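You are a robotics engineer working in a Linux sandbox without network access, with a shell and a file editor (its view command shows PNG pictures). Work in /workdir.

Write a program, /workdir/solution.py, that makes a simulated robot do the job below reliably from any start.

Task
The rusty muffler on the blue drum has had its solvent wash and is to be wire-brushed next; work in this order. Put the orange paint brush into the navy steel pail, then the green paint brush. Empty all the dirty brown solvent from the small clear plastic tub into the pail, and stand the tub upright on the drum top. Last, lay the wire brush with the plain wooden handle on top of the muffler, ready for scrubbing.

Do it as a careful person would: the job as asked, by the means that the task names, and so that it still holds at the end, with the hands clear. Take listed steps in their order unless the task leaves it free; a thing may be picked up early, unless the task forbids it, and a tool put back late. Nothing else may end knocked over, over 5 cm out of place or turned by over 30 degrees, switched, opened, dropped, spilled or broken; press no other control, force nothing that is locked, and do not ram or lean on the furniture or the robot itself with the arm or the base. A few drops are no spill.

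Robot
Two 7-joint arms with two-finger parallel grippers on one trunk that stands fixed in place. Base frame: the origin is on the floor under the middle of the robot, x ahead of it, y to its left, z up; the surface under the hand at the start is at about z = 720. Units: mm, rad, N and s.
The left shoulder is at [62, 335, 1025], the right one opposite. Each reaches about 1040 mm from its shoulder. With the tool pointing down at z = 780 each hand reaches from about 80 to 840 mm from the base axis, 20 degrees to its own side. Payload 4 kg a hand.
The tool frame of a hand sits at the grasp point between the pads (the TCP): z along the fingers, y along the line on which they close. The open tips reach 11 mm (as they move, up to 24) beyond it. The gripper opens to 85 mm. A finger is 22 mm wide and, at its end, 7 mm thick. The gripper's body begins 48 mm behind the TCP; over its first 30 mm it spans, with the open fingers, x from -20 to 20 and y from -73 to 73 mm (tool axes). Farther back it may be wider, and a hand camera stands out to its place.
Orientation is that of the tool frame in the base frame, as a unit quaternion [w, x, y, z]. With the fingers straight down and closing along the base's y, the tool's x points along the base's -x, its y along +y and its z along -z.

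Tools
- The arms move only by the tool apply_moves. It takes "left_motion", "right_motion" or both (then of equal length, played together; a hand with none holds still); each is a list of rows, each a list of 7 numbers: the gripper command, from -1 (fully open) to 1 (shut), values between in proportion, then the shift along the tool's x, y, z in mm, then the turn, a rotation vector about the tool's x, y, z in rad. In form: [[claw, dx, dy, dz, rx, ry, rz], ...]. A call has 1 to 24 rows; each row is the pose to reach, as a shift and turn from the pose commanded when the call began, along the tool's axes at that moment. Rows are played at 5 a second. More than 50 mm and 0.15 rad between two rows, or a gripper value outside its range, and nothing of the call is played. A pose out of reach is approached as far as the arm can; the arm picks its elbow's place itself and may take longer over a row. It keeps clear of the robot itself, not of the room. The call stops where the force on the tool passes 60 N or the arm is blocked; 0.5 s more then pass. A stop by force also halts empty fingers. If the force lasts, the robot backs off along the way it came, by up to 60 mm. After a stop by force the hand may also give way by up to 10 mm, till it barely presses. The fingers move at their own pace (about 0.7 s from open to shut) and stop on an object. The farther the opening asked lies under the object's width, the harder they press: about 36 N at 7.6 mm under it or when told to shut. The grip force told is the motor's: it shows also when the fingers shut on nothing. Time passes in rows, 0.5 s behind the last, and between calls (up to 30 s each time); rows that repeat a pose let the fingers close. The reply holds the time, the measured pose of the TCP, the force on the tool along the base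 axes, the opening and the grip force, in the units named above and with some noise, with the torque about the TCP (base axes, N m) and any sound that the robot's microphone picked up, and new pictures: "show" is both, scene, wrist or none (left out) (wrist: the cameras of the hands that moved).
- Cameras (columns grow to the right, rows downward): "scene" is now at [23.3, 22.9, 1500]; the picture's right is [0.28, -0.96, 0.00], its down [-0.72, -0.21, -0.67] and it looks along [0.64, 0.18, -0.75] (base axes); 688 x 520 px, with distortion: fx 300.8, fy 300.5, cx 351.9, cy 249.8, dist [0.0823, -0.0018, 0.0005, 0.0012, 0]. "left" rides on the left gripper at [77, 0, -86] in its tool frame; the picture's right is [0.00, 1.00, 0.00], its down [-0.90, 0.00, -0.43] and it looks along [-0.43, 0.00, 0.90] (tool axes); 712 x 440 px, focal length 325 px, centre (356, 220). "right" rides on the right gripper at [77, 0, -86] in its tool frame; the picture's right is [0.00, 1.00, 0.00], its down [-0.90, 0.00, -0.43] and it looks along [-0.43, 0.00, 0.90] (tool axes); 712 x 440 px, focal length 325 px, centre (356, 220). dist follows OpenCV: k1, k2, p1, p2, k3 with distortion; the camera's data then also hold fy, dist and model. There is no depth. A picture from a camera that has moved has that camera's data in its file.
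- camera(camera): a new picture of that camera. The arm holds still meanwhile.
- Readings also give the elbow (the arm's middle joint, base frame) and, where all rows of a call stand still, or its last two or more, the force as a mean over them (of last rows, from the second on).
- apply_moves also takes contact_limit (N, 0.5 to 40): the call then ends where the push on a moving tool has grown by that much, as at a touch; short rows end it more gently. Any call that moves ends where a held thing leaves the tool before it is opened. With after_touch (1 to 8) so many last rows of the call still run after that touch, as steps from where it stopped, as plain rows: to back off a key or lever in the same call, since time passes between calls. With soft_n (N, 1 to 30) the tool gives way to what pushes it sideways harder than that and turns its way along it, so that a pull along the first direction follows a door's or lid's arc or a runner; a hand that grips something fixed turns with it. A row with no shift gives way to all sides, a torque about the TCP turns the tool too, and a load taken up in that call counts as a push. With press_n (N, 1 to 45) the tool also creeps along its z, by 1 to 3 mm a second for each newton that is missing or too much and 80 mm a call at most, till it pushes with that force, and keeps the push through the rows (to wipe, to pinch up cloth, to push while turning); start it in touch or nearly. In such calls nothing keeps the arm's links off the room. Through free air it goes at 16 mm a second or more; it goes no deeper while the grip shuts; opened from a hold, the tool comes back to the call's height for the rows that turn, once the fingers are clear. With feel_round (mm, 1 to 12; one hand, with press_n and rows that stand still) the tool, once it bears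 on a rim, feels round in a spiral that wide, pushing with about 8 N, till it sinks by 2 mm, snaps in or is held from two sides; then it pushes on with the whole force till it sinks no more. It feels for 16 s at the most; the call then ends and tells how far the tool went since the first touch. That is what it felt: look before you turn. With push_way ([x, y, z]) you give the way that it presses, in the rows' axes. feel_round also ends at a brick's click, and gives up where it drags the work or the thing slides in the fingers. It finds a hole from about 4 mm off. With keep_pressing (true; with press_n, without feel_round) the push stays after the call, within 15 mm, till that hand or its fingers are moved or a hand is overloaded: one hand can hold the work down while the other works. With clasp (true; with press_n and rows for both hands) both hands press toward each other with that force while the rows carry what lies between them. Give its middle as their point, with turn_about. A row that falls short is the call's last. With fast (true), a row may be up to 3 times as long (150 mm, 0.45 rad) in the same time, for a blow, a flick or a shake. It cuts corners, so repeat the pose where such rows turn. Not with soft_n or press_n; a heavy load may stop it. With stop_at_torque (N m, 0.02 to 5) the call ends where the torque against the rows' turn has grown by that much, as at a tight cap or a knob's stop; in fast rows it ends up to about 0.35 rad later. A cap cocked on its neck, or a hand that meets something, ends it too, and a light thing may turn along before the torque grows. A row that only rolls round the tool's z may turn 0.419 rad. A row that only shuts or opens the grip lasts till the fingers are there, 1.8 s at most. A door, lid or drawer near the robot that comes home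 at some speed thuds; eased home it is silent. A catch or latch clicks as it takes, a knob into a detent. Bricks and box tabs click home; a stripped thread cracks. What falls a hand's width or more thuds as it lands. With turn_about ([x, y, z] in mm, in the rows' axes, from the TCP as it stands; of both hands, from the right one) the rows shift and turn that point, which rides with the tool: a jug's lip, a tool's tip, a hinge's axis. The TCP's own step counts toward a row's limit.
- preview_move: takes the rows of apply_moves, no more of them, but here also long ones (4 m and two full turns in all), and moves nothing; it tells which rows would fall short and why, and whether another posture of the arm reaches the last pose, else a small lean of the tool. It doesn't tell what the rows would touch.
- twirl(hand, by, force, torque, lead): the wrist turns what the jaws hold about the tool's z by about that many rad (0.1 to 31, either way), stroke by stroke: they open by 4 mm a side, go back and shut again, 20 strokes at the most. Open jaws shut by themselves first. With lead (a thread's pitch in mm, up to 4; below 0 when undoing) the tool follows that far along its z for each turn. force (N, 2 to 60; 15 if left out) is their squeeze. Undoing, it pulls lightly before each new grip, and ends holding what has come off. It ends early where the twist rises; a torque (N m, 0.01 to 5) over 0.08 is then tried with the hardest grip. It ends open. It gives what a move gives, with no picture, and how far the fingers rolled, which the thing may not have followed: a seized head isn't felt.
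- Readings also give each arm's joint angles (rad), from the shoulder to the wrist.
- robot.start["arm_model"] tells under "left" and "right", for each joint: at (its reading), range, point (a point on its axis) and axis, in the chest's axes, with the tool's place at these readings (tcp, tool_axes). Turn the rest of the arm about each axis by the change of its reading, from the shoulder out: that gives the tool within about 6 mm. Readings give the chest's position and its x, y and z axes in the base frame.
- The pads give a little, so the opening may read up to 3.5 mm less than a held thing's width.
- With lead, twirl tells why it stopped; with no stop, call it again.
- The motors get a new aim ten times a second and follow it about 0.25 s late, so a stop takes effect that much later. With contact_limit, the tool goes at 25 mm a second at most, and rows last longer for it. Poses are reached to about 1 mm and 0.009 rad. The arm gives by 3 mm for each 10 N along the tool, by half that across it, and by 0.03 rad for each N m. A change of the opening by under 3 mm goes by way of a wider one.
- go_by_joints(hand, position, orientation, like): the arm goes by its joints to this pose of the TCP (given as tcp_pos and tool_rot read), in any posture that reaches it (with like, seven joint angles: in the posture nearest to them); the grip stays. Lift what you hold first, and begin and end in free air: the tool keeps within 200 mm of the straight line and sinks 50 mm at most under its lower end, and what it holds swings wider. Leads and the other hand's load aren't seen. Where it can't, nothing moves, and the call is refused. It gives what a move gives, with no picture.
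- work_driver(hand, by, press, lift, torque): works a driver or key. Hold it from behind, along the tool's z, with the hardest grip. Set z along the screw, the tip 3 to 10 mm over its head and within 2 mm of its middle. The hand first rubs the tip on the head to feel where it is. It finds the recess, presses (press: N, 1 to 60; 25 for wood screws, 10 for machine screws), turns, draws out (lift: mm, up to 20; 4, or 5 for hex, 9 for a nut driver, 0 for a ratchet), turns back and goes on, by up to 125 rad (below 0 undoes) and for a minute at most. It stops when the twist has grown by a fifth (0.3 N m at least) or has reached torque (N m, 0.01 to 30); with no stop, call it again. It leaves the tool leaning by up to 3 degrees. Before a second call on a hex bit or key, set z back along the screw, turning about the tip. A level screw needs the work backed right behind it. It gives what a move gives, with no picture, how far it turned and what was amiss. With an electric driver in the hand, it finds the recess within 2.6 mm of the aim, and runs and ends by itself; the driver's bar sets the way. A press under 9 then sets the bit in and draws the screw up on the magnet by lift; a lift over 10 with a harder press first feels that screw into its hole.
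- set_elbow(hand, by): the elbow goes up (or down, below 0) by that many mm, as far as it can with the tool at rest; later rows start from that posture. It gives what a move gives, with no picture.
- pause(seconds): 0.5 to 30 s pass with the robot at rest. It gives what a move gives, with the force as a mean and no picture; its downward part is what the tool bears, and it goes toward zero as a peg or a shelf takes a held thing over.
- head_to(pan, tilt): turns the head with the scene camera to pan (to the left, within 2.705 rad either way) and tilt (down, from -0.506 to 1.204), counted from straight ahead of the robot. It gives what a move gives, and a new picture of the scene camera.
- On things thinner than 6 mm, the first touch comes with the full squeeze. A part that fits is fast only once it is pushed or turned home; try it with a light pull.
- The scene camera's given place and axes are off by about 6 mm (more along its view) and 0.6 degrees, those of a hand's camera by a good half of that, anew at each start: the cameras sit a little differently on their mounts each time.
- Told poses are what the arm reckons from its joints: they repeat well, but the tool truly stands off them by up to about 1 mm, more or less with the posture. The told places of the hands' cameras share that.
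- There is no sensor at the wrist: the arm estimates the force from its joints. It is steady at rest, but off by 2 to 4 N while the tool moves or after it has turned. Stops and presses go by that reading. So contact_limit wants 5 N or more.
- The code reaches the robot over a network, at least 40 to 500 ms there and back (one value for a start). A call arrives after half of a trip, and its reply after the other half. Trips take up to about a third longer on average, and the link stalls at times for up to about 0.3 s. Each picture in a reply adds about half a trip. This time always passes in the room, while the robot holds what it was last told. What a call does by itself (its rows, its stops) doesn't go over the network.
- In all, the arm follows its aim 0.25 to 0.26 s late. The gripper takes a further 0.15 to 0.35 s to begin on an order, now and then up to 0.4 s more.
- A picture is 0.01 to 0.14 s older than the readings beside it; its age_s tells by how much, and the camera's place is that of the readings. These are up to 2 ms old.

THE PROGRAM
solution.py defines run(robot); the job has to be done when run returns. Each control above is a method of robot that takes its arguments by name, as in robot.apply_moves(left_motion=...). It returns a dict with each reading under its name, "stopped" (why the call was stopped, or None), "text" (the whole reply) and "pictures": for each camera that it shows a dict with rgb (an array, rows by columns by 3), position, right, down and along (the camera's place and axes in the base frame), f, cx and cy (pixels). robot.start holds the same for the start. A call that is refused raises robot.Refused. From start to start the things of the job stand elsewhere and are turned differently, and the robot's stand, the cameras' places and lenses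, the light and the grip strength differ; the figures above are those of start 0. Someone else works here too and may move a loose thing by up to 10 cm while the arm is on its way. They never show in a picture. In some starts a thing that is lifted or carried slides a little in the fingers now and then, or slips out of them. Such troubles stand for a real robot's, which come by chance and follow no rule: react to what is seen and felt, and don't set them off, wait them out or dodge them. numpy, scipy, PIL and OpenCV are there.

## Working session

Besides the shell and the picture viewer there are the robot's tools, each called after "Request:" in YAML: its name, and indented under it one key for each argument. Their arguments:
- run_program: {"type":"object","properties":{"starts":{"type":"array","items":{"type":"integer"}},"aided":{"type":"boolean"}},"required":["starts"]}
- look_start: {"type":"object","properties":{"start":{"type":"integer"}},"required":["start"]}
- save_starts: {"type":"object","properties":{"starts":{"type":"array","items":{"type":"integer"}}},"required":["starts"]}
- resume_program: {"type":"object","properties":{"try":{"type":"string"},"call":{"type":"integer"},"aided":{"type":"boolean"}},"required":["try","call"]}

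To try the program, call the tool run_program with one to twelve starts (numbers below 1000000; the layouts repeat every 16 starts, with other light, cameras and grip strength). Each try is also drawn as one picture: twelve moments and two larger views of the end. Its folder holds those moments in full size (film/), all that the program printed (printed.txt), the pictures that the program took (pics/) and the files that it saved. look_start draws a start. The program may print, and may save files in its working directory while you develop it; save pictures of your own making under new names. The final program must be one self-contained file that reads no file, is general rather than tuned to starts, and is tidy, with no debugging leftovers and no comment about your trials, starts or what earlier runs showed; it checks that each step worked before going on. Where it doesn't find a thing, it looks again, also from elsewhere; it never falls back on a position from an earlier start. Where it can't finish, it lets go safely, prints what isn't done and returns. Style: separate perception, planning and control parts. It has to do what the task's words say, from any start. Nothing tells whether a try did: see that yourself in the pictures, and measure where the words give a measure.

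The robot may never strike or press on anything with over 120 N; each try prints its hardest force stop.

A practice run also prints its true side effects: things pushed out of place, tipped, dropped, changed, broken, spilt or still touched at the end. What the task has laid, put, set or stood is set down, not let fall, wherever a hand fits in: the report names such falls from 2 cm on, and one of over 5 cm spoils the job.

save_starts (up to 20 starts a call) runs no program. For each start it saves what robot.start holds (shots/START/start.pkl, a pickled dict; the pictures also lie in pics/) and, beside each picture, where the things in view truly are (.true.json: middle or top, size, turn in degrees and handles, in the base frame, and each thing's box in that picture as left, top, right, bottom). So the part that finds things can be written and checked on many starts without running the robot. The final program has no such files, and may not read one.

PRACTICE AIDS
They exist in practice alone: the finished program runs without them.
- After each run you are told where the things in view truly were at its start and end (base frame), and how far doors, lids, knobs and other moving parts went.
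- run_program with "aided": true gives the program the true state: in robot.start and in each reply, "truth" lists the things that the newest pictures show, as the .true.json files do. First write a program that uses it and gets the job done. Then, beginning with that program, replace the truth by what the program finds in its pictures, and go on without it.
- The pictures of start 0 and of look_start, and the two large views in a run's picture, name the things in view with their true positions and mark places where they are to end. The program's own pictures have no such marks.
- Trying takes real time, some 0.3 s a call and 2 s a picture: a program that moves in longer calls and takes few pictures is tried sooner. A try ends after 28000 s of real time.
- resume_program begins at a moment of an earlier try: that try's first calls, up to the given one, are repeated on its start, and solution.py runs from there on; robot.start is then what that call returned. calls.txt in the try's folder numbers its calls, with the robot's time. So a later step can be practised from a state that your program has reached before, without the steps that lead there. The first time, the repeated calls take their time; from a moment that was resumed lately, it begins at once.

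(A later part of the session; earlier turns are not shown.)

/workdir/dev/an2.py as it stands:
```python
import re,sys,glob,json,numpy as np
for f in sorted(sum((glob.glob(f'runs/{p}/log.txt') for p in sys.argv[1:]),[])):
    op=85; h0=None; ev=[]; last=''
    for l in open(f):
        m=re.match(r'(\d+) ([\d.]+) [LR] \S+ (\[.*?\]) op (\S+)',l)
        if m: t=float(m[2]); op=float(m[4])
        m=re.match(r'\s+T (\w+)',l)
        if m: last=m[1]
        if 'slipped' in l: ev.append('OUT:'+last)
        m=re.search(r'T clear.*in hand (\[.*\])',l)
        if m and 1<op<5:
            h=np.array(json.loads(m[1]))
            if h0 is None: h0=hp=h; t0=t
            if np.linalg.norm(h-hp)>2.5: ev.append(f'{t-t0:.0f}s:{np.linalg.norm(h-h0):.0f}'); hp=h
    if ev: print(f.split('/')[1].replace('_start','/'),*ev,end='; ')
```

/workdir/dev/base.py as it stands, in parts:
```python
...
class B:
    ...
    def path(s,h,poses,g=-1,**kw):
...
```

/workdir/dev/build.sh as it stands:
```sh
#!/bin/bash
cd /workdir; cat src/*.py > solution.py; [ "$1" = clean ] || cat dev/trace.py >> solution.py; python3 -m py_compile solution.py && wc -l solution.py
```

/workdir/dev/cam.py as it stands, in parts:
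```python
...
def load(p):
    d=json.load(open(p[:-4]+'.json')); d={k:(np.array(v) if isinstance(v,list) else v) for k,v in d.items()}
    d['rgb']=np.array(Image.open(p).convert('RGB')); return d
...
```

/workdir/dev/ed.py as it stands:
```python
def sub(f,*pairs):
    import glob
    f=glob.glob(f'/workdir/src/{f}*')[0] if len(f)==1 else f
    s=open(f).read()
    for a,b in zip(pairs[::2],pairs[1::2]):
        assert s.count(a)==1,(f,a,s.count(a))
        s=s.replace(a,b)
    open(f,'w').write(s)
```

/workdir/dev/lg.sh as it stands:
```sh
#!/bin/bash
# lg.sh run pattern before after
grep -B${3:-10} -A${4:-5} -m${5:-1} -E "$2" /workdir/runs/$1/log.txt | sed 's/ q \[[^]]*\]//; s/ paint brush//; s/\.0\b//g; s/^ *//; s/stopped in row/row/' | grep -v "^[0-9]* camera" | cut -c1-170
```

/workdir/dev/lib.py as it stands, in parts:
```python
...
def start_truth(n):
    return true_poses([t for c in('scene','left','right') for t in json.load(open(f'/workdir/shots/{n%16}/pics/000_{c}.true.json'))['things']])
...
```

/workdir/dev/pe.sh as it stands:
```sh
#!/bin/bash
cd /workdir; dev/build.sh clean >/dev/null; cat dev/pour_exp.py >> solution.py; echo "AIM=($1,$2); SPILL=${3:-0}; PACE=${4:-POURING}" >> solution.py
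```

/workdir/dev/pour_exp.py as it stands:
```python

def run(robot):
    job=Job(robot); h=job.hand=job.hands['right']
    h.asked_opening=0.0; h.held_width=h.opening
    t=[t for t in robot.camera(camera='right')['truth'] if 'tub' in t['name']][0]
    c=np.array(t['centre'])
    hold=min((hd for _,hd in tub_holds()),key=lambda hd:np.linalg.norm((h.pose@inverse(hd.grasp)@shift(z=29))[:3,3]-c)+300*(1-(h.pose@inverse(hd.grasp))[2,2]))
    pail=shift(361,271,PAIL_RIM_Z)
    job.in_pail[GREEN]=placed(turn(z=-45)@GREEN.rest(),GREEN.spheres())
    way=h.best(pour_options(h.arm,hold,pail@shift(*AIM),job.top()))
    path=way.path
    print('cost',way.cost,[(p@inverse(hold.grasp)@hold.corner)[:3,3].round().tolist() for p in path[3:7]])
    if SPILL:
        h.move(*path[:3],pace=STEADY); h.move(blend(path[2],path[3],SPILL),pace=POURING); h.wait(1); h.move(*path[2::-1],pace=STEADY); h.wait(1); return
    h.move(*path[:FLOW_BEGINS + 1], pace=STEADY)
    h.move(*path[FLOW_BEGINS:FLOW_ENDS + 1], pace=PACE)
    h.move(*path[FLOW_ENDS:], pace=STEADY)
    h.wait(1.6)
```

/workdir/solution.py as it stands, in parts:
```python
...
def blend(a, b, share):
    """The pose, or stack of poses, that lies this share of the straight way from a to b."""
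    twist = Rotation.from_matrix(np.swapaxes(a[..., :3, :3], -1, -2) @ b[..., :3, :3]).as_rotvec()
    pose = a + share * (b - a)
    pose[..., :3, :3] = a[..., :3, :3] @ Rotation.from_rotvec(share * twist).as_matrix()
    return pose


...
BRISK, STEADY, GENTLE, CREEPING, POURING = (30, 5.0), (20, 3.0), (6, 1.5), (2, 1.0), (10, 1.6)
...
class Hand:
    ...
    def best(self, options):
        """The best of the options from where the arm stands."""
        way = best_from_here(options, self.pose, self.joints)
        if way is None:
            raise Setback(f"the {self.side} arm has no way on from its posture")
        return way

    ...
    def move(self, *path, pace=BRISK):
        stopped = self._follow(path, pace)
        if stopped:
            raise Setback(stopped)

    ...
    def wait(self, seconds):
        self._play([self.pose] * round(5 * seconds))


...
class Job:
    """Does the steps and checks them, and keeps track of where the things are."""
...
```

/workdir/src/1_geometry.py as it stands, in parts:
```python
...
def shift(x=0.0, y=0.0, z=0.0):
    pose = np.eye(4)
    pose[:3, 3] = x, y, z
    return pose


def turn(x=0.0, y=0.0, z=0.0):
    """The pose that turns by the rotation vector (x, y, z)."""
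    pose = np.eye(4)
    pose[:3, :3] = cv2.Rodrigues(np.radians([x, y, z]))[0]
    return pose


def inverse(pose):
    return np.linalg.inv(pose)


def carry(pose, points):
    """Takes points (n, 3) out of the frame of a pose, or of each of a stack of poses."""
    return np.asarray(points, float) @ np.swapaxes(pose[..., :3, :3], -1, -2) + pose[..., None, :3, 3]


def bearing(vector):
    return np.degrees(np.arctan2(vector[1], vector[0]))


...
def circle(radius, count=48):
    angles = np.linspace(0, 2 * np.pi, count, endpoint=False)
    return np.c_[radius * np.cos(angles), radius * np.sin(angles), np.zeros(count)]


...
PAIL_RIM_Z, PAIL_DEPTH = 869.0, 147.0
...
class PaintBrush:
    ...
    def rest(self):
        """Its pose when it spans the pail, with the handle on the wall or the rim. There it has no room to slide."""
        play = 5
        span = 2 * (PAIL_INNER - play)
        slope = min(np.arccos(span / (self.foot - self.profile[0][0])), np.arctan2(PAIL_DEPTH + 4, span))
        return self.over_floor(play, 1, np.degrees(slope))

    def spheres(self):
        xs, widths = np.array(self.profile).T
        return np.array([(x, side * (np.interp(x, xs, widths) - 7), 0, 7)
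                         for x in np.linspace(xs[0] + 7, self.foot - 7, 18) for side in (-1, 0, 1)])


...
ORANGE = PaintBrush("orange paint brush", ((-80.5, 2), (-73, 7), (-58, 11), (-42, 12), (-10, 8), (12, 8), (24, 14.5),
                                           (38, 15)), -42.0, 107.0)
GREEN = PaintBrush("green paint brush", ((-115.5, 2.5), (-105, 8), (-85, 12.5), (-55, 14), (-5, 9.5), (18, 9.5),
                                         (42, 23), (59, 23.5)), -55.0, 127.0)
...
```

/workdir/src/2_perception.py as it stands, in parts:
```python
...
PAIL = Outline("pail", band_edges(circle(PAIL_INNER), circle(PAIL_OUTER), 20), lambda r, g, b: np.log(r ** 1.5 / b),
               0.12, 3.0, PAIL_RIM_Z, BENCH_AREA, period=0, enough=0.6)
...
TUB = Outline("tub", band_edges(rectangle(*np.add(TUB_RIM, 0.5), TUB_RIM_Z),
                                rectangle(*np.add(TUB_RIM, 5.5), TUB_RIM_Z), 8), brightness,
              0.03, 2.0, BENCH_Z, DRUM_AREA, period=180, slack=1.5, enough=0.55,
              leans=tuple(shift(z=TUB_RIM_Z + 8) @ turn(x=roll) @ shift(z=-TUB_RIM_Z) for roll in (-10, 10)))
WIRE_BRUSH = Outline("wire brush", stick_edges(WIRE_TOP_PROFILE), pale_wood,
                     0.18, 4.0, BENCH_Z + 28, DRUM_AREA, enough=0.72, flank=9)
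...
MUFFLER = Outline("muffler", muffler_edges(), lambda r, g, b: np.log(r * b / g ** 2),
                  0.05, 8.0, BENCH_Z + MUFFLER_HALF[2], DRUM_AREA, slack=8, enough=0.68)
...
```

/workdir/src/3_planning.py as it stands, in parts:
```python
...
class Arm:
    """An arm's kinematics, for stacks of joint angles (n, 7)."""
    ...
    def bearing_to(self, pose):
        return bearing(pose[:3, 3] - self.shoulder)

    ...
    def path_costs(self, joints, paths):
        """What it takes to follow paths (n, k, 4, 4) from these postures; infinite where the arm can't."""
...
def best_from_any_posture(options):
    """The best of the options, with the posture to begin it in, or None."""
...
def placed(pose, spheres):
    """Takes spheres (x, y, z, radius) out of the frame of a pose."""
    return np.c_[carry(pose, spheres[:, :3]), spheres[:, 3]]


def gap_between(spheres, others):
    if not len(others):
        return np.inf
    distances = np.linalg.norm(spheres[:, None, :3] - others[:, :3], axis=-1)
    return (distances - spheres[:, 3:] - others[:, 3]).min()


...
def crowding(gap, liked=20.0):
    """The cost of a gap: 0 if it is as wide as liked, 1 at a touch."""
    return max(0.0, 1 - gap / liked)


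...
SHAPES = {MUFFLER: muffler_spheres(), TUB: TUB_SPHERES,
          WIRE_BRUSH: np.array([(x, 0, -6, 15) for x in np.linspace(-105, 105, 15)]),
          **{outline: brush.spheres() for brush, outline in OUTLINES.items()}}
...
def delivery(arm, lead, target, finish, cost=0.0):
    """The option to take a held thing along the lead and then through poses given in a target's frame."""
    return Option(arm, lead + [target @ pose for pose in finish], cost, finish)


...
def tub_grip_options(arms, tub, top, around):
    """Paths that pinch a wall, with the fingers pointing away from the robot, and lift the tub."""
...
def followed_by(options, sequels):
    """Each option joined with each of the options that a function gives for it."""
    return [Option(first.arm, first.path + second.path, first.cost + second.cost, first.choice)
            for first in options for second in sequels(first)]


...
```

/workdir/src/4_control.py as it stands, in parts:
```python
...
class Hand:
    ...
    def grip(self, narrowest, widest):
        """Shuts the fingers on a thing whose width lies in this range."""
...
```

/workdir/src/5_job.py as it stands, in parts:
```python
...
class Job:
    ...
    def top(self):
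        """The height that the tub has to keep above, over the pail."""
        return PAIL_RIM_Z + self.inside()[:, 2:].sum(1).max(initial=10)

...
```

Request:
resume_program:
  try: "026_start109"
  call: 149
  aided: true

```text
start 109: the program ran to its end; ended at 383 s after 8 calls; force stops 0; side effects: tub tipped; spilled 11 ml or g; tub is still touched; something was spilt; picture: runs/027_start109/film.png
truly, at the start (base frame, mm): orange paint brush middle [500.0, -14.0, 726.0], turned -90.0 degrees; navy steel pail middle [361.0, 271.0, 795.0], turned 72.0 degrees; green paint brush middle [415.0, -38.0, 726.0], turned 108.0 degrees; clear plastic tub middle [876.0, -115.0, 749.0], turned -89.0 degrees; wooden wire brush middle [707.0, -110.0, 738.0], turned 62.0 degrees; rusty muffler middle [869.0, 136.0, 767.0], turned -66.0 degrees
truly, at the end (base frame, mm): orange paint brush middle [360.0, 272.0, 753.0], turned 29.0 degrees; navy steel pail middle [361.0, 271.0, 795.0], turned 72.0 degrees; green paint brush middle [357.0, 275.0, 804.0], turned -45.0 degrees; clear plastic tub middle [386.0, 270.0, 1008.0], turned 155.0 degrees; wooden wire brush middle [707.0, -110.0, 738.0], turned 62.0 degrees; rusty muffler middle [869.0, 136.0, 767.0], turned -66.0 degrees
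cost 0.0 [[373.0, 270.0, 953.0], [372.0, 275.0, 943.0], [371.0, 277.0, 933.0], [370.0, 279.0, 921.0]]
```

```bash
cd /workdir && dev/pe.sh -10 40
```

```text
(no output)
```

Request:
resume_program:
  try: "026_start109"
  call: 149
  aided: true

```text
start 109: the program ran to its end; ended at 384 s after 8 calls; force stops 0; side effects: tub tipped; spilled 9 ml or g; tub is still touched; something was spilt; picture: runs/028_start109/film.png
truly, at the start (base frame, mm): orange paint brush middle [500.0, -14.0, 726.0], turned -90.0 degrees; navy steel pail middle [361.0, 271.0, 795.0], turned 72.0 degrees; green paint brush middle [415.0, -38.0, 726.0], turned 108.0 degrees; clear plastic tub middle [876.0, -115.0, 749.0], turned -89.0 degrees; wooden wire brush middle [707.0, -110.0, 738.0], turned 62.0 degrees; rusty muffler middle [869.0, 136.0, 767.0], turned -66.0 degrees
truly, at the end (base frame, mm): orange paint brush middle [360.0, 272.0, 753.0], turned 29.0 degrees; navy steel pail middle [361.0, 271.0, 795.0], turned 72.0 degrees; green paint brush middle [357.0, 275.0, 804.0], turned -45.0 degrees; clear plastic tub middle [380.0, 310.0, 1012.0], turned 157.0 degrees; wooden wire brush middle [707.0, -110.0, 738.0], turned 62.0 degrees; rusty muffler middle [869.0, 136.0, 767.0], turned -66.0 degrees
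cost 0.0 [[363.0, 311.0, 953.0], [362.0, 315.0, 943.0], [361.0, 318.0, 933.0], [360.0, 319.0, 921.0]]
```

```bash
cd /workdir && dev/pe.sh 14 -30
```

```text
(no output)
```

Request:
resume_program:
  try: "026_start109"
  call: 149
  aided: true

```text
start 109: the program ran to its end; ended at 382 s after 7 calls; force stops 0; side effects: tub tipped; spilled 9 ml or g; tub is still touched; something was spilt; picture: runs/029_start109/film.png
truly, at the start (base frame, mm): orange paint brush middle [500.0, -14.0, 726.0], turned -90.0 degrees; navy steel pail middle [361.0, 271.0, 795.0], turned 72.0 degrees; green paint brush middle [415.0, -38.0, 726.0], turned 108.0 degrees; clear plastic tub middle [876.0, -115.0, 749.0], turned -89.0 degrees; wooden wire brush middle [707.0, -110.0, 738.0], turned 62.0 degrees; rusty muffler middle [869.0, 136.0, 767.0], turned -66.0 degrees
truly, at the end (base frame, mm): orange paint brush middle [360.0, 272.0, 753.0], turned 29.0 degrees; navy steel pail middle [361.0, 271.0, 795.0], turned 72.0 degrees; green paint brush middle [357.0, 275.0, 804.0], turned -45.0 degrees; clear plastic tub middle [400.0, 240.0, 1009.0], turned 153.0 degrees; wooden wire brush middle [707.0, -110.0, 738.0], turned 62.0 degrees; rusty muffler middle [869.0, 136.0, 767.0], turned -66.0 degrees
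cost 0.0 [[387.0, 240.0, 953.0], [387.0, 244.0, 943.0], [385.0, 247.0, 933.0], [384.0, 249.0, 921.0]]
```

```bash
cd /workdir && dev/pe.sh -12 -49
```

```text
(no output)
```

Request:
resume_program:
  try: "026_start109"
  call: 149
  aided: true

```text
start 109: the program ran to its end; ended at 382 s after 7 calls; force stops 0; side effects: tub tipped; spilled 9 ml or g; tub is still touched; something was spilt; picture: runs/030_start109/film.png
truly, at the start (base frame, mm): orange paint brush middle [500.0, -14.0, 726.0], turned -90.0 degrees; navy steel pail middle [361.0, 271.0, 795.0], turned 72.0 degrees; green paint brush middle [415.0, -38.0, 726.0], turned 108.0 degrees; clear plastic tub middle [876.0, -115.0, 749.0], turned -89.0 degrees; wooden wire brush middle [707.0, -110.0, 738.0], turned 62.0 degrees; rusty muffler middle [869.0, 136.0, 767.0], turned -66.0 degrees
truly, at the end (base frame, mm): orange paint brush middle [360.0, 272.0, 753.0], turned 29.0 degrees; navy steel pail middle [361.0, 271.0, 795.0], turned 72.0 degrees; green paint brush middle [357.0, 275.0, 804.0], turned -45.0 degrees; clear plastic tub middle [376.0, 217.0, 1011.0], turned 154.0 degrees; wooden wire brush middle [707.0, -110.0, 738.0], turned 62.0 degrees; rusty muffler middle [869.0, 136.0, 767.0], turned -66.0 degrees
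cost 0.0 [[361.0, 221.0, 953.0], [361.0, 225.0, 943.0], [359.0, 228.0, 933.0], [358.0, 230.0, 921.0]]
```

```bash
cd /workdir && dev/pe.sh 35 12
```

```text
(no output)
```

Request:
resume_program:
  try: "026_start109"
  call: 149
  aided: true

```text
start 109: the program ran to its end; ended at 384 s after 8 calls; force stops 0; side effects: tub tipped; spilled 9 ml or g; tub is still touched; something was spilt; picture: runs/031_start109/film.png
truly, at the start (base frame, mm): orange paint brush middle [500.0, -14.0, 726.0], turned -90.0 degrees; navy steel pail middle [361.0, 271.0, 795.0], turned 72.0 degrees; green paint brush middle [415.0, -38.0, 726.0], turned 108.0 degrees; clear plastic tub middle [876.0, -115.0, 749.0], turned -89.0 degrees; wooden wire brush middle [707.0, -110.0, 738.0], turned 62.0 degrees; rusty muffler middle [869.0, 136.0, 767.0], turned -66.0 degrees
truly, at the end (base frame, mm): orange paint brush middle [360.0, 272.0, 753.0], turned 29.0 degrees; navy steel pail middle [361.0, 271.0, 795.0], turned 72.0 degrees; green paint brush middle [357.0, 275.0, 804.0], turned -45.0 degrees; clear plastic tub middle [422.0, 279.0, 1011.0], turned 153.0 degrees; wooden wire brush middle [707.0, -110.0, 738.0], turned 62.0 degrees; rusty muffler middle [869.0, 136.0, 767.0], turned -66.0 degrees
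cost 0.0 [[408.0, 282.0, 953.0], [408.0, 286.0, 943.0], [406.0, 289.0, 933.0], [405.0, 291.0, 921.0]]
```

```bash
cd /workdir && dev/pe.sh -25 20
```

```text
(no output)
```

Request:
resume_program:
  try: "026_start109"
  call: 149
  aided: true

```text
start 109: the program ran to its end; ended at 384 s after 8 calls; force stops 0; side effects: tub tipped; spilled 9 ml or g; tub is still touched; something was spilt; picture: runs/032_start109/film.png
truly, at the start (base frame, mm): orange paint brush middle [500.0, -14.0, 726.0], turned -90.0 degrees; navy steel pail middle [361.0, 271.0, 795.0], turned 72.0 degrees; green paint brush middle [415.0, -38.0, 726.0], turned 108.0 degrees; clear plastic tub middle [876.0, -115.0, 749.0], turned -89.0 degrees; wooden wire brush middle [707.0, -110.0, 738.0], turned 62.0 degrees; rusty muffler middle [869.0, 136.0, 767.0], turned -66.0 degrees
truly, at the end (base frame, mm): orange paint brush middle [360.0, 272.0, 753.0], turned 29.0 degrees; navy steel pail middle [361.0, 271.0, 795.0], turned 72.0 degrees; green paint brush middle [357.0, 275.0, 804.0], turned -45.0 degrees; clear plastic tub middle [364.0, 293.0, 1009.0], turned 157.0 degrees; wooden wire brush middle [707.0, -110.0, 738.0], turned 62.0 degrees; rusty muffler middle [869.0, 136.0, 767.0], turned -66.0 degrees
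cost 0.0 [[348.0, 291.0, 953.0], [347.0, 295.0, 943.0], [346.0, 298.0, 933.0], [345.0, 299.0, 921.0]]
```

```bash
cd /workdir && dev/pe.sh -60 -5
```

```text
(no output)
```

Request:
resume_program:
  try: "026_start109"
  call: 149
  aided: true

```text
start 109: the program ran to its end; ended at 383 s after 8 calls; force stops 0; side effects: tub tipped; spilled 9 ml or g; tub is still touched; something was spilt; picture: runs/033_start109/film.png
truly, at the start (base frame, mm): orange paint brush middle [500.0, -14.0, 726.0], turned -90.0 degrees; navy steel pail middle [361.0, 271.0, 795.0], turned 72.0 degrees; green paint brush middle [415.0, -38.0, 726.0], turned 108.0 degrees; clear plastic tub middle [876.0, -115.0, 749.0], turned -89.0 degrees; wooden wire brush middle [707.0, -110.0, 738.0], turned 62.0 degrees; rusty muffler middle [869.0, 136.0, 767.0], turned -66.0 degrees
truly, at the end (base frame, mm): orange paint brush middle [360.0, 272.0, 753.0], turned 30.0 degrees; navy steel pail middle [361.0, 271.0, 795.0], turned 72.0 degrees; green paint brush middle [357.0, 275.0, 804.0], turned -45.0 degrees; clear plastic tub middle [328.0, 267.0, 1010.0], turned 160.0 degrees; wooden wire brush middle [707.0, -110.0, 738.0], turned 62.0 degrees; rusty muffler middle [869.0, 136.0, 767.0], turned -66.0 degrees
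cost 0.0 [[313.0, 266.0, 953.0], [312.0, 270.0, 943.0], [311.0, 273.0, 933.0], [309.0, 275.0, 921.0]]
```

```bash
cd /workdir && cat dev/lib.py | head -40; for n in 25 27 32 35; do grep -A200 "locate tub" runs/017_start$n/log.txt | grep cheapest | head -3 | cut -c1-140; done; grep -h "heading_in_pail" runs/017_*/log.txt | awk '{printf "%s ", $3}'
```

```text
import glob,json,pickle,time,sys
from cam import load
exec(''.join(open(f).read() for f in sorted(glob.glob('/workdir/src/*.py'))))
np.set_printoptions(precision=1,suppress=True,linewidth=170)
def true_poses(things):
    o={}
    for t in things:
        x,y,z=t['centre'];n=t['name'];T=shift(x,y,0)@turn(z=t['yaw'])
        if 'orange' in n:o[OUTLINES[ORANGE]]=T@shift(-13.5,0,z)
        if 'green' in n:o[OUTLINES[GREEN]]=T@shift(-6,0,z)
        if 'pail' in n:o[PAIL]=shift(x,y,PAIL_RIM_Z)
        if 'tub' in n:o[SOLVENT]=o[TUB]=T@turn(z=90)@shift(z=z-29)
        if 'wire' in n:o[WIRE_BRUSH]=T@shift(z=z+10)
        if 'muff' in n:o[MUFFLER]=T@turn(z=66)@shift(4,-47,754.5)@turn(z=24);o[DRUM]=shift(x+31,y-36,DRUM_RIM_Z)
    return o
def start_truth(n):
    return true_poses([t for c in('scene','left','right') for t in json.load(open(f'/workdir/shots/{n%16}/pics/000_{c}.true.json'))['things']])
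def err(o,p,t):
    if p is None: return 'None'
    d=inverse(t)@p
    return f"({d[0,3]:.1f},{d[1,3]:.1f},{wrapped(yaw_of(d),o.period) if o.period else 0:.1f})"
def draw(v,items,mask=True):
    im=v.rgb.copy()
    if mask: cv2.drawContours(im,cv2.findContours(v.free,cv2.RETR_LIST,cv2.CHAIN_APPROX_NONE)[0],-1,(255,0,255),1)
    for o,p in items:
        if p is not None:
            for u,w in v.pixels(carry(p,o.edges[:,:3])): cv2.circle(im,(int(u*16),int(w*16)),16,(255,0,0) if o is not OUTLINES[ORANGE] else (0,255,255),-1,cv2.LINE_AA,4)
    return im
import os,re
def run_views(run):
    """[(file, meta)] of a run's pictures after the start"""
    fs=sorted(f for f in glob.glob(f'/workdir/runs/{run}/pics/*.png') if not os.path.basename(f).startswith('000_'))
    ms=[json.loads(l) for l in open(f'/workdir/runs/{run}/views.jsonl')]
    assert len(fs)==len(ms),(len(fs),len(ms))
    return list(zip(fs,ms))
def run_corr(run):
    c=[json.loads(m) for m in re.findall(r'mount_correction (\[.*\])',open(f'/workdir/runs/{run}/log.txt').read())]
    return dict(zip(('left','right'),c))
def C6(c): return shift(*c[:3])@turn(*c[3:6])
def view_from(run,f,m,corr=None):
   > cheapest 800 right cost 0.10+0.51 end [408.1 274.8 1044.9 yaw -178.5 slope 37.3] 0.4s
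   > cheapest 16 right cost 0.00+0.43 end [408.1 274.8 1044.9 yaw -178.5 slope 37.3] 0.1s
   > cheapest 12 right cost 1.95+0.30 end [945.5 -150.7 761.6 yaw -6.1 slope -44.6] 0.0s
   > cheapest 1280 right cost 0.10+1.09 end [333.6 183.9 1044.9 yaw -176.8 slope 37.3] 0.5s
   > cheapest 16 right cost 0.36+1.48 end [341.9 155.3 1044.5 yaw 175.8 slope 30.3] 0.1s
   > cheapest 10 right cost 2.81+0.42 end [879.1 -143.5 761.6 yaw -5.5 slope -44.6] 0.0s
   > cheapest 880 right cost 0.61+0.68 end [405.0 347.5 1044.5 yaw 163.7 slope 30.3] 0.4s
   > cheapest 16 right cost 0.36+0.58 end [405.0 347.5 1044.5 yaw 163.7 slope 30.3] 0.1s
   > cheapest 10 right cost 2.77+0.25 end [915.0 -144.9 761.6 yaw -5.5 slope -44.6] 0.0s
   > cheapest 1520 right cost 1.01+0.45 end [401.1 396.9 1043.7 yaw 166.3 slope 27.9] 0.5s
   > cheapest 16 right cost 0.36+0.38 end [401.1 396.9 1043.7 yaw 166.3 slope 27.9] 0.1s
   > cheapest 10 right cost 2.86+0.59 end [889.7 -105.1 766.6 yaw -7.4 slope -51.5] 0.0s
258 333 273 None 198 318 240 294 None 12 318 None 240 297 12 None 321 243 300 30 None 273 345 276 None 327 300 None 15 321 48 
```

```bash
cd /workdir && python3 - <<'E'
import sys; sys.path.insert(0,'dev')
from ed import sub
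sub('3','''def pour_options(arm, hold, pail, top):
    """Paths that empty the tub over the pail's middle, or a little short of it if that is far off."""
    toward = arm.bearing_to(pail)
    options = []
    for (skew, short), aside in product(((45, 0), (55, 15), (65, 25), (72, 38)), (0, -15, 15, -30)):
        aim = shift(*-short * turn(z=toward)[:2, 0])
        finish = [aim @ pose for pose in pour_finish(hold, skew, toward + aside, top - PAIL_RIM_Z)]
        options.append(delivery(arm, [], pail, finish, (short / 25) ** 2))
    return options
''','''def pour_aims(inside, toward):
    """Places (cost, point) for the stream in the pail: the gaps between the brushes, and the side nearest the arm."""
    ring = carry(turn(z=toward + 180), circle(STREAM_OFF_MIDDLE))
    gaps = np.array([gap_between(np.r_[point, 0][None], inside * [1, 1, 0, 1]) for point in ring])
    chosen = (gaps >= np.roll(gaps, 1)) & (gaps > np.roll(gaps, -1))
    chosen[0] = True
    return [(3 * crowding(gap, 30), point) for gap, point in zip(gaps[chosen], ring[chosen])]


def pour_options(arm, hold, pail, inside):
    """Paths that empty the tub into the pail, past the spheres inside, off which the stream could splash."""
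    toward = arm.bearing_to(pail)
    aims = pour_aims(inside, toward)
    options = []
    for skew, aside in product((45, 55, 65, 72), (0, -15, 15, -30)):
        finish = pour_finish(hold, skew, toward + aside, top_of(inside))
        options += [delivery(arm, [], pail, [shift(*aim) @ pose for pose in finish], cost + ((skew - 45) / 18) ** 2)
                    for cost, aim in aims]
    return options
''',
'''def pour_finish(hold''','''def top_of(inside):
    """The height over the pail's rim that clears the spheres inside."""
    return inside[:, 2:].sum(1).max(initial=10)


def pour_finish(hold''',
'''TUB_OPENING = 32.0
''','''TUB_OPENING = 32.0
STREAM_OFF_MIDDLE = 40.0        # the brushes cross in the pail's middle
''')
sub('5','PAIL_RIM_Z + self.inside()[:, 2:].sum(1).max(initial=10)','PAIL_RIM_Z + top_of(self.inside())',
'pour_options(grip.arm, grip.choice, pail, self.top())','pour_options(grip.arm, grip.choice, pail, self.inside())',
'pour_options(hand.arm, hold, pail, self.top())','pour_options(hand.arm, hold, pail, self.inside())')
E
cat > dev/t30.py <<'E'
from lib import *
rng=np.random.default_rng(1)
for n in range(16):
    st=pickle.load(open(f'/workdir/shots/{n}/start.pkl','rb')); arms=[Arm(st,s) for s in('left','right')]
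    T=start_truth(n)
    around=np.vstack([placed(T[o],SHAPES[o]) for o in (MUFFLER,WIRE_BRUSH)])
    out=[]
    for k in range(3):
        a=rng.choice([258,273,318,297,30,45]); b=a+rng.choice([-75,75,90])
        inside=np.vstack([placed(turn(z=h)@br.rest(),br.spheres()) for br,h in((ORANGE,a),(GREEN,b))])
        t=time.time()
        grips=tub_grip_options(arms,T[TUB],PAIL_RIM_Z+top_of(inside),around)
        o=best_from_any_posture(followed_by(grips,lambda g:pour_options(g.arm,g.choice,T[PAIL],inside)))
        if o is None: out.append('NONE'); continue
        h=o.choice; lips=[inverse(T[PAIL])@p@inverse(h.grasp)@h.corner for p in o.path[-6:-2]]
        pts=np.array([np.r_[l[:2,3]+s*l[:2,2]/np.linalg.norm(l[:2,2]),0,0] for l in lips for s in(0,12,28)])
        l=lips[0]; skew=bearing(inverse(l)[:3,:3]@[0,0,-1])
        out.append(f"c {o.cost:.1f}+{o.arm.path_costs([o.joints],np.array([o.path]))[0]:.1f} skew {skew:.0f} gap {gap_between(pts[1:2],inside*[1,1,0,1]):.0f}/{gap_between(pts,inside*[1,1,0,1]):.0f} r {np.linalg.norm(pts,axis=1).min():.0f}-{np.linalg.norm(pts,axis=1).max():.0f} {time.time()-t:.1f}s")
    print(n,' | '.join(out))
E
cd dev && python3 t30.py
```

```text
0 c 1.4+0.6 skew 45 gap 17/3 r 34-51 3.7s | c 1.5+0.6 skew 45 gap 17/3 r 33-53 3.4s | c 1.5+0.9 skew 45 gap 17/1 r 25-52 3.5s
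1 c 1.5+0.8 skew 45 gap 16/4 r 30-54 3.9s | c 1.7+0.7 skew 55 gap 18/4 r 28-50 3.3s | c 1.6+0.9 skew 45 gap 17/2 r 24-52 4.3s
2 c 1.5+0.6 skew 45 gap 16/5 r 31-54 3.9s | c 1.4+0.6 skew 45 gap 17/8 r 28-56 3.8s | c 1.6+0.4 skew 45 gap 17/5 r 29-55 3.8s
3 c 1.8+0.7 skew 55 gap 18/2 r 26-51 4.6s | c 1.8+0.5 skew 55 gap 18/3 r 36-49 4.4s | c 2.2+0.5 skew 55 gap 13/-1 r 35-51 4.3s
4 c 1.8+0.4 skew 45 gap 15/3 r 30-54 4.4s | c 1.9+0.4 skew 45 gap 14/1 r 33-53 4.2s | c 1.4+0.5 skew 45 gap 18/2 r 27-51 4.2s
5 c 1.3+0.5 skew 45 gap 18/7 r 28-56 3.5s | c 1.7+0.5 skew 45 gap 14/4 r 37-48 3.5s | c 1.3+0.5 skew 45 gap 18/4 r 36-50 3.5s
6 c 1.6+0.5 skew 45 gap 15/-0 r 36-50 4.3s | c 1.6+0.7 skew 45 gap 15/5 r 28-56 3.9s | c 1.8+0.5 skew 45 gap 14/2 r 28-56 3.8s
7 c 1.6+0.3 skew 45 gap 17/1 r 31-49 4.6s | c 1.6+0.3 skew 45 gap 17/6 r 31-54 4.7s | c 1.5+0.7 skew 45 gap 17/3 r 34-51 4.7s
8 c 1.6+0.7 skew 45 gap 16/3 r 33-53 4.4s | c 1.8+0.8 skew 45 gap 13/1 r 28-56 4.8s | c 1.5+0.7 skew 45 gap 17/5 r 28-56 4.7s
9 c 1.6+0.4 skew 45 gap 15/1 r 33-53 4.1s | c 1.5+0.6 skew 45 gap 17/1 r 37-49 4.3s | c 1.4+0.4 skew 45 gap 17/5 r 31-54 4.1s
10 c 1.4+0.4 skew 45 gap 17/5 r 33-53 4.4s | c 1.4+0.5 skew 45 gap 17/1 r 26-51 4.4s | c 1.4+0.4 skew 45 gap 17/5 r 33-53 4.3s
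11 c 2.3+0.6 skew 45 gap 8/-5 r 24-52 4.1s | c 1.5+0.9 skew 45 gap 16/1 r 35-47 4.1s | c 1.8+0.7 skew 45 gap 13/1 r 24-52 4.3s
12 c 1.5+0.3 skew 45 gap 18/3 r 24-52 4.4s | c 1.6+0.3 skew 45 gap 17/4 r 25-52 4.7s | c 1.6+0.3 skew 45 gap 17/4 r 24-52 4.5s
13 c 1.6+0.3 skew 45 gap 17/2 r 24-52 4.6s | c 1.4+0.6 skew 45 gap 17/6 r 31-54 4.7s | c 1.5+0.6 skew 45 gap 17/7 r 30-54 4.1s
14 c 1.4+0.6 skew 45 gap 17/8 r 28-56 4.3s | c 1.3+0.7 skew 45 gap 18/3 r 35-47 4.1s | c 1.5+0.7 skew 45 gap 16/7 r 28-56 4.3s
15 c 1.5+0.4 skew 45 gap 18/7 r 29-55 4.1s | c 1.6+0.3 skew 45 gap 17/1 r 26-51 4.6s | c 1.6+0.3 skew 45 gap 17/5 r 34-51 4.3s
```

```bash
cd /workdir && cat > dev/prespill.py <<'E'

# ---- practice: a known spill first, so that small losses show in the report; ends after the pour
_pour=Job.pour
class _End(Exception): pass
def _pour2(s,hold):
    h=s.hand
    path=h.best(pour_options(h.arm,hold,shift(480,20,PAIL_RIM_Z),s.inside())).path
    h.move(*path[:3],pace=STEADY); h.move(blend(path[2],path[3],0.55),pace=POURING); h.wait(1); h.move(*path[2::-1],pace=STEADY); h.wait(1)
    print('mark',_S['n'])
    _pour(s,hold); raise _End
Job.pour=_pour2
_run2=run
def run(robot):
    with suppress(_End): _run2(robot)
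E
dev/build.sh && cat dev/prespill.py >> solution.py
```

```text
1539 solution.py
```

Request:
run_program:
  starts: [43,48,51,54]
  aided: true

```text
start 43: the program ran to its end; ended at 243 s after 101 calls; force stops 0; side effects: spilled 10 ml or g; tub is still touched; something was spilt; picture: runs/034_start43/film.png
truly, at the start (base frame, mm): orange paint brush middle [500.0, -14.0, 726.0], turned -90.0 degrees; navy steel pail middle [347.0, 184.0, 795.0], turned 94.0 degrees; green paint brush middle [350.0, -36.0, 726.0], turned -21.0 degrees; clear plastic tub middle [876.0, -115.0, 749.0], turned -89.0 degrees; wooden wire brush middle [707.0, -110.0, 738.0], turned 62.0 degrees; rusty muffler middle [869.0, 136.0, 767.0], turned -66.0 degrees
truly, at the end (base frame, mm): orange paint brush middle [346.0, 184.0, 753.0], turned -44.0 degrees; navy steel pail middle [347.0, 184.0, 795.0], turned 94.0 degrees; green paint brush middle [349.0, 188.0, 804.0], turned -120.0 degrees; clear plastic tub middle [406.0, 94.0, 957.0], turned -21.0 degrees; wooden wire brush middle [707.0, -110.0, 738.0], turned 62.0 degrees; rusty muffler middle [869.0, 136.0, 767.0], turned -66.0 degrees
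mark 91

start 48: the program ran to its end; ended at 285 s after 104 calls; force stops 0; side effects: spilled 27 ml or g; tub is still touched; something was spilt; picture: runs/034_start48/film.png
truly, at the start (base frame, mm): orange paint brush middle [550.0, -14.0, 726.0], turned -90.0 degrees; navy steel pail middle [411.0, 376.0, 795.0], turned -142.0 degrees; green paint brush middle [414.0, -25.0, 726.0], turned -126.0 degrees; clear plastic tub middle [926.0, -115.0, 749.0], turned -89.0 degrees; wooden wire brush middle [757.0, -110.0, 738.0], turned 62.0 degrees; rusty muffler middle [919.0, 136.0, 767.0], turned -66.0 degrees
truly, at the end (base frame, mm): orange paint brush middle [414.0, 379.0, 753.0], turned -60.0 degrees; navy steel pail middle [413.0, 377.0, 795.0], turned -142.0 degrees; green paint brush middle [409.0, 374.0, 804.0], turned 30.0 degrees; clear plastic tub middle [374.0, 286.0, 952.0], turned -32.0 degrees; wooden wire brush middle [757.0, -110.0, 738.0], turned 62.0 degrees; rusty muffler middle [919.0, 136.0, 767.0], turned -66.0 degrees
mark 95

start 51: the program ran to its end; ended at 319 s after 127 calls; force stops 0; side effects: spilled 10 ml or g; tub is still touched; something was spilt; picture: runs/034_start51/film.png
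truly, at the start (base frame, mm): orange paint brush middle [500.0, 36.0, 726.0], turned -90.0 degrees; navy steel pail middle [412.0, 428.0, 795.0], turned 163.0 degrees; green paint brush middle [348.0, -10.0, 726.0], turned -137.0 degrees; clear plastic tub middle [876.0, -65.0, 749.0], turned -89.0 degrees; wooden wire brush middle [707.0, -60.0, 738.0], turned 62.0 degrees; rusty muffler middle [869.0, 186.0, 767.0], turned -66.0 degrees
truly, at the end (base frame, mm): orange paint brush middle [412.0, 430.0, 751.0], turned -61.0 degrees; navy steel pail middle [412.0, 428.0, 795.0], turned 163.0 degrees; green paint brush middle [407.0, 427.0, 804.0], turned -1.0 degrees; clear plastic tub middle [394.0, 287.0, 956.0], turned -31.0 degrees; wooden wire brush middle [707.0, -60.0, 738.0], turned 62.0 degrees; rusty muffler middle [869.0, 186.0, 767.0], turned -66.0 degrees
Trying again: it slipped out of the fingers.
mark 118

start 54: the program ran to its end; ended at 266 s after 104 calls; force stops 0; side effects: spilled 5 ml or g; tub is still touched; something was spilt; picture: runs/034_start54/film.png
truly, at the start (base frame, mm): orange paint brush middle [550.0, 67.0, 726.0], turned 78.0 degrees; navy steel pail middle [435.0, 330.0, 795.0], turned -118.0 degrees; green paint brush middle [453.0, -78.0, 726.0], turned -86.0 degrees; clear plastic tub middle [926.0, -114.0, 749.0], turned -89.0 degrees; wooden wire brush middle [757.0, -110.0, 738.0], turned 62.0 degrees; rusty muffler middle [919.0, 136.0, 767.0], turned -66.0 degrees
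truly, at the end (base frame, mm): orange paint brush middle [431.0, 330.0, 753.0], turned 69.0 degrees; navy steel pail middle [435.0, 330.0, 795.0], turned -118.0 degrees; green paint brush middle [430.0, 330.0, 804.0], turned -15.0 degrees; clear plastic tub middle [443.0, 196.0, 934.0], turned -36.0 degrees; wooden wire brush middle [757.0, -110.0, 738.0], turned 62.0 degrees; rusty muffler middle [919.0, 136.0, 767.0], turned -66.0 degrees
mark 94
```

```bash
cd /workdir && printf 'def run(robot):\n    robot.pause(seconds=1)\n' > solution.py; python3 dev/an2.py '034_*'
```

```text
034/48 14s:4; 034/51 OUT:orange 39s:3; 034/54 6s:4 14s:6 27s:15 39s:23 43s:27; 
```

Request:
resume_program:
  try: "034_start43"
  call: 91
  aided: true

```text
start 43: the program ran to its end; ended at 212 s after 1 calls; force stops 0; side effects: spilled 10 ml or g; tub is still touched; something was spilt; picture: runs/035_start43/film.png
truly, at the start (base frame, mm): orange paint brush middle [500.0, -14.0, 726.0], turned -90.0 degrees; navy steel pail middle [347.0, 184.0, 795.0], turned 94.0 degrees; green paint brush middle [350.0, -36.0, 726.0], turned -21.0 degrees; clear plastic tub middle [876.0, -115.0, 749.0], turned -89.0 degrees; wooden wire brush middle [707.0, -110.0, 738.0], turned 62.0 degrees; rusty muffler middle [869.0, 136.0, 767.0], turned -66.0 degrees
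truly, at the end (base frame, mm): orange paint brush middle [346.0, 184.0, 753.0], turned -44.0 degrees; navy steel pail middle [347.0, 184.0, 795.0], turned 94.0 degrees; green paint brush middle [349.0, 188.0, 804.0], turned -120.0 degrees; clear plastic tub middle [504.0, -76.0, 957.0], turned -42.0 degrees; wooden wire brush middle [707.0, -110.0, 738.0], turned 62.0 degrees; rusty muffler middle [869.0, 136.0, 767.0], turned -66.0 degrees
```

Request:
resume_program:
  try: "034_start48"
  call: 95
  aided: true

```text
start 48: the program ran to its end; ended at 251 s after 1 calls; force stops 0; side effects: spilled 27 ml or g; tub is still touched; something was spilt; picture: runs/036_start48/film.png
truly, at the start (base frame, mm): orange paint brush middle [550.0, -14.0, 726.0], turned -90.0 degrees; navy steel pail middle [411.0, 376.0, 795.0], turned -142.0 degrees; green paint brush middle [414.0, -25.0, 726.0], turned -126.0 degrees; clear plastic tub middle [926.0, -115.0, 749.0], turned -89.0 degrees; wooden wire brush middle [757.0, -110.0, 738.0], turned 62.0 degrees; rusty muffler middle [919.0, 136.0, 767.0], turned -66.0 degrees
truly, at the end (base frame, mm): orange paint brush middle [414.0, 379.0, 753.0], turned -60.0 degrees; navy steel pail middle [413.0, 377.0, 795.0], turned -142.0 degrees; green paint brush middle [409.0, 374.0, 804.0], turned 30.0 degrees; clear plastic tub middle [501.0, -98.0, 954.0], turned -41.0 degrees; wooden wire brush middle [757.0, -110.0, 738.0], turned 62.0 degrees; rusty muffler middle [919.0, 136.0, 767.0], turned -66.0 degrees
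```

Request:
resume_program:
  try: "034_start51"
  call: 118
  aided: true

```text
start 51: the program ran to its end; ended at 288 s after 1 calls; force stops 0; side effects: spilled 10 ml or g; tub is still touched; something was spilt; picture: runs/037_start51/film.png
truly, at the start (base frame, mm): orange paint brush middle [500.0, 36.0, 726.0], turned -90.0 degrees; navy steel pail middle [412.0, 428.0, 795.0], turned 163.0 degrees; green paint brush middle [348.0, -10.0, 726.0], turned -137.0 degrees; clear plastic tub middle [876.0, -65.0, 749.0], turned -89.0 degrees; wooden wire brush middle [707.0, -60.0, 738.0], turned 62.0 degrees; rusty muffler middle [869.0, 186.0, 767.0], turned -66.0 degrees
truly, at the end (base frame, mm): orange paint brush middle [412.0, 430.0, 751.0], turned -61.0 degrees; navy steel pail middle [412.0, 428.0, 795.0], turned 163.0 degrees; green paint brush middle [407.0, 427.0, 804.0], turned -1.0 degrees; clear plastic tub middle [476.0, -49.0, 958.0], turned -41.0 degrees; wooden wire brush middle [707.0, -60.0, 738.0], turned 62.0 degrees; rusty muffler middle [869.0, 186.0, 767.0], turned -66.0 degrees
```

Request:
resume_program:
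  try: "034_start54"
  call: 94
  aided: true

```text
start 54: the program ran to its end; ended at 235 s after 1 calls; force stops 0; side effects: spilled 5 ml or g; tub is still touched; something was spilt; picture: runs/038_start54/film.png
truly, at the start (base frame, mm): orange paint brush middle [550.0, 67.0, 726.0], turned 78.0 degrees; navy steel pail middle [435.0, 330.0, 795.0], turned -118.0 degrees; green paint brush middle [453.0, -78.0, 726.0], turned -86.0 degrees; clear plastic tub middle [926.0, -114.0, 749.0], turned -89.0 degrees; wooden wire brush middle [757.0, -110.0, 738.0], turned 62.0 degrees; rusty muffler middle [919.0, 136.0, 767.0], turned -66.0 degrees
truly, at the end (base frame, mm): orange paint brush middle [431.0, 330.0, 753.0], turned 69.0 degrees; navy steel pail middle [435.0, 330.0, 795.0], turned -118.0 degrees; green paint brush middle [430.0, 330.0, 804.0], turned -15.0 degrees; clear plastic tub middle [441.0, -50.0, 951.0], turned -41.0 degrees; wooden wire brush middle [757.0, -110.0, 738.0], turned 62.0 degrees; rusty muffler middle [919.0, 136.0, 767.0], turned -66.0 degrees
```

```bash
cd /workdir && dev/build.sh clean; python3 dev/an2.py '00*' '01*' '034*'; echo; grep -l "Done" runs/0*/printed.txt | wc -l; dev/lg.sh 017_start28 "T clear.*in hand" 2 60 | grep -v "text\|cheapest\|T green\|T orange" | cut -c1-125 | head -48
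```

```text
1480 solution.py
008/4 OUT:orange; 008/5 OUT:orange; 009/10 OUT:orange 4s:4 10s:9 62s:18; 009/11 OUT:green 64s:5; 009/3 OUT:green 18s:4 60s:6; 009/4 13s:7 38s:10 60s:16; 009/5 67s:8 OUT:wooden; 009/6 42s:7 65s:10; 009/9 11s:4 41s:5 49s:16; 010/6 OUT:wooden; 011/6 OUT:wooden; 013/14 10s:4 52s:16 61s:14; 013/19 OUT:orange 6s:6 13s:8 22s:11 32s:14 48s:25; 013/20 OUT:green OUT:green 46s:7; 013/23 36s:3 45s:0; 014/18 71s:5 95s:10; 014/19 66s:3 90s:9 102s:15; 015/18 6s:4 43s:6; 016/16 94s:4; 016/18 13s:4 43s:8 104s:4; 017/25 20s:3 54s:0; 017/28 OUT:green 11s:4 24s:6 41s:13 44s:20 50s:25; 017/32 30s:3 47s:4; 017/36 46s:5; 018/37 OUT:orange 13s:5 39s:9 47s:15 56s:13; 018/38 14s:3 22s:6 48s:9 55s:13; 034/48 14s:4; 034/51 OUT:orange 39s:3; 034/54 6s:4 14s:6 27s:15 39s:23 43s:27; 
65
> locate tub [876.5 -115.6 720 yaw 1.5 slope -0] 0.53/0.59 0.2s
103 247 R M2 [872.6, -165.5, 761.1] op 2.7 f [1.7, -0.4, 0.2] 
T clear plastic tub [876, -116, 749] -89 0 [720, 778]   in hand [-9, -48, 16]
104 248 R M2 [872.7, -165.4, 761.4] op 2.7 f [1.4, -0.4, 0.2] 
T clear plastic tub [876, -115, 749] -89 0 [720, 779]   in hand [-10, -49, 16]
105 250.2 R M8 [872.8, -165.7, 807.1] op 2.7 f [0.3, 0.6, -2.4] 
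T clear plastic tub [876, -116, 795] -89 0 [766, 824]   in hand [-9, -48, 16]
106 252.9 R M10 [776.6, -178.9, 975] op 2.7 f [0.3, -1.3, -1.6] 
T clear plastic tub [780, -129, 963] -89 0 [934, 992]   in hand [-9, -48, 16]
107 258 R M22 [466.4, 117.3, 971.7] op 2.7 f [0.8, -0.4, -2.6] 
T clear plastic tub [422, 141, 956] -23 2 [924, 989]   in hand [-12, -48, 19]
> locate pail [405.5 243.3 869 yaw 0 slope -0] 0.76/0.82 0.0s
109 262 R M16 [520.8, 179.4, 1016] op 2.7 f [0.2, -0.7, -1.6] 
T clear plastic tub [481, 167, 983] 16 28 [912, 1054]   in hand [-11, -48, 19]
110 266.2 R M18 [522.7, 235.7, 1029.2] op 2.7 f [-0.3, 1, -0.3] 
T clear plastic tub [500, 207, 992] 46 41 [906, 1077]   in hand [-11, -48, 18]
111 270.5 R M18 [492.6, 277.4, 1041.9] op 2.7 f [0.8, -0.4, 1.1] 
T clear plastic tub [494, 247, 998] 79 59 [899, 1096]   in hand [-11, -47, 22]
112 274.7 R M18 [442.8, 283.2, 1044.4] op 2.7 f [0.5, 0.7, 2.5] 
T clear plastic tub [468, 264, 1001] 115 79 [900, 1102]   in hand [-11, -48, 22]
113 277.3 R M10 [393.9, 243.7, 1045.5] op 2.7 f [1.1, 2.3, 3.6] 
T clear plastic tub [435, 243, 1011] 150 106 [910, 1112]   in hand [-12, -47, 22]
114 279.5 R M8 [394.1, 243.8, 1045.4] op 2.7 f [0.8, 2.2, 3.7] 
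T clear plastic tub [435, 243, 1011] 150 106 [909, 1112]   in hand [-12, -47, 22]
115 283.6 R M17 [516.9, 246.9, 1031.2] op 2.7 f [0.8, -0.5, 0.8] 
T clear plastic tub [500, 217, 989] 53 47 [898, 1080]   in hand [-12, -48, 22]
116 287.6 R M17 [467.2, 115.7, 970.2] op 3.1 f [1.7, -0.1, -1.3] 
T clear plastic tub [423, 143, 947] -23 1 [916, 978]   in hand [-15, -48, 27]
117 291.3 R M15 [796.6, -173.2, 975.2] op 2.7 f [1, 0.1, 0] 
T clear plastic tub [803, -121, 944] -89 0 [915, 974]   in hand [-21, -48, 32]
118 293.9 R M10 [893.4, -156.3, 806.8] op 2.7 f [2.6, -0.9, -0.6] 
T clear plastic tub [900, -104, 776] -89 1 [746, 806]   in hand [-21, -48, 32]
119 297.3 R F16 [892.9, -156.6, 785.8] op 2.7 f [-3.6, 1, 0.7] STOP row 14 (right hand): the force on the tool changed by as 
T clear plastic tub [899, -103, 749] -89 0 [720, 778]   in hand [-25, -49, 35]
120 299.3 R F20 [893, -156.6, 785.7] op 2.7 f [-0.1, 0.2, 0.8] STOP row 7 (right hand): the force on the tool changed by as m
T clear plastic tub [899, -104, 749] -89 0 [720, 778]   in hand [-25, -48, 35]
121 300.9 R M2 [893, -156.6, 785.7] op 32 f [-0.1, -0.3, 0.4] 
122 302.7 R M5 [875.1, -159, 803] op 32 f [1.9, -0.9, 0.2] 
123 304.4 R M5 [831.5, -166.6, 872.1] op 32 f [3.1, 0.4, 0.5] 
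124 306.4 R M6 [830.9, -167.2, 1030.1] op 32 f [0.6, 0.3, -0.8] 
125 310 R J [684.5, -58.1, 1052] op 32 f [1.1, 0.2, -1.1] 
126 311.8 R M2 [684.7, -58.2, 1051.8] op 85 f [1.4, 0.3, -0.7] 
> locate drum [903.5 97.4 733 yaw 0 slope -0] 0.47/0.61 0.0s
> locate wire brush [707.2 -112.3 748 yaw 62.7 slope -0] 0.86/0.86 0.1s
> locate muffler [872.4 89.2 754.5 yaw 23.5 slope -0] 0.85/1.00 0.1s
> locate tub [899.2 -106.3 720 yaw 1.5 slope -0] 0.76/1.00 0.2s
> locate wire brush [707.2 -112.3 748 yaw 62.7 slope -0] 0.86/0.86 0.1s
128 315.6 R J [646.7, -101.2, 1030.4] op 85 f [0.9, 0.7, -0.9] 
```

```bash
cd /workdir && dev/build.sh clean && awk 'length>120' solution.py; cp solution.py /tmp/clean_v2.py
```

```text
1480 solution.py
```

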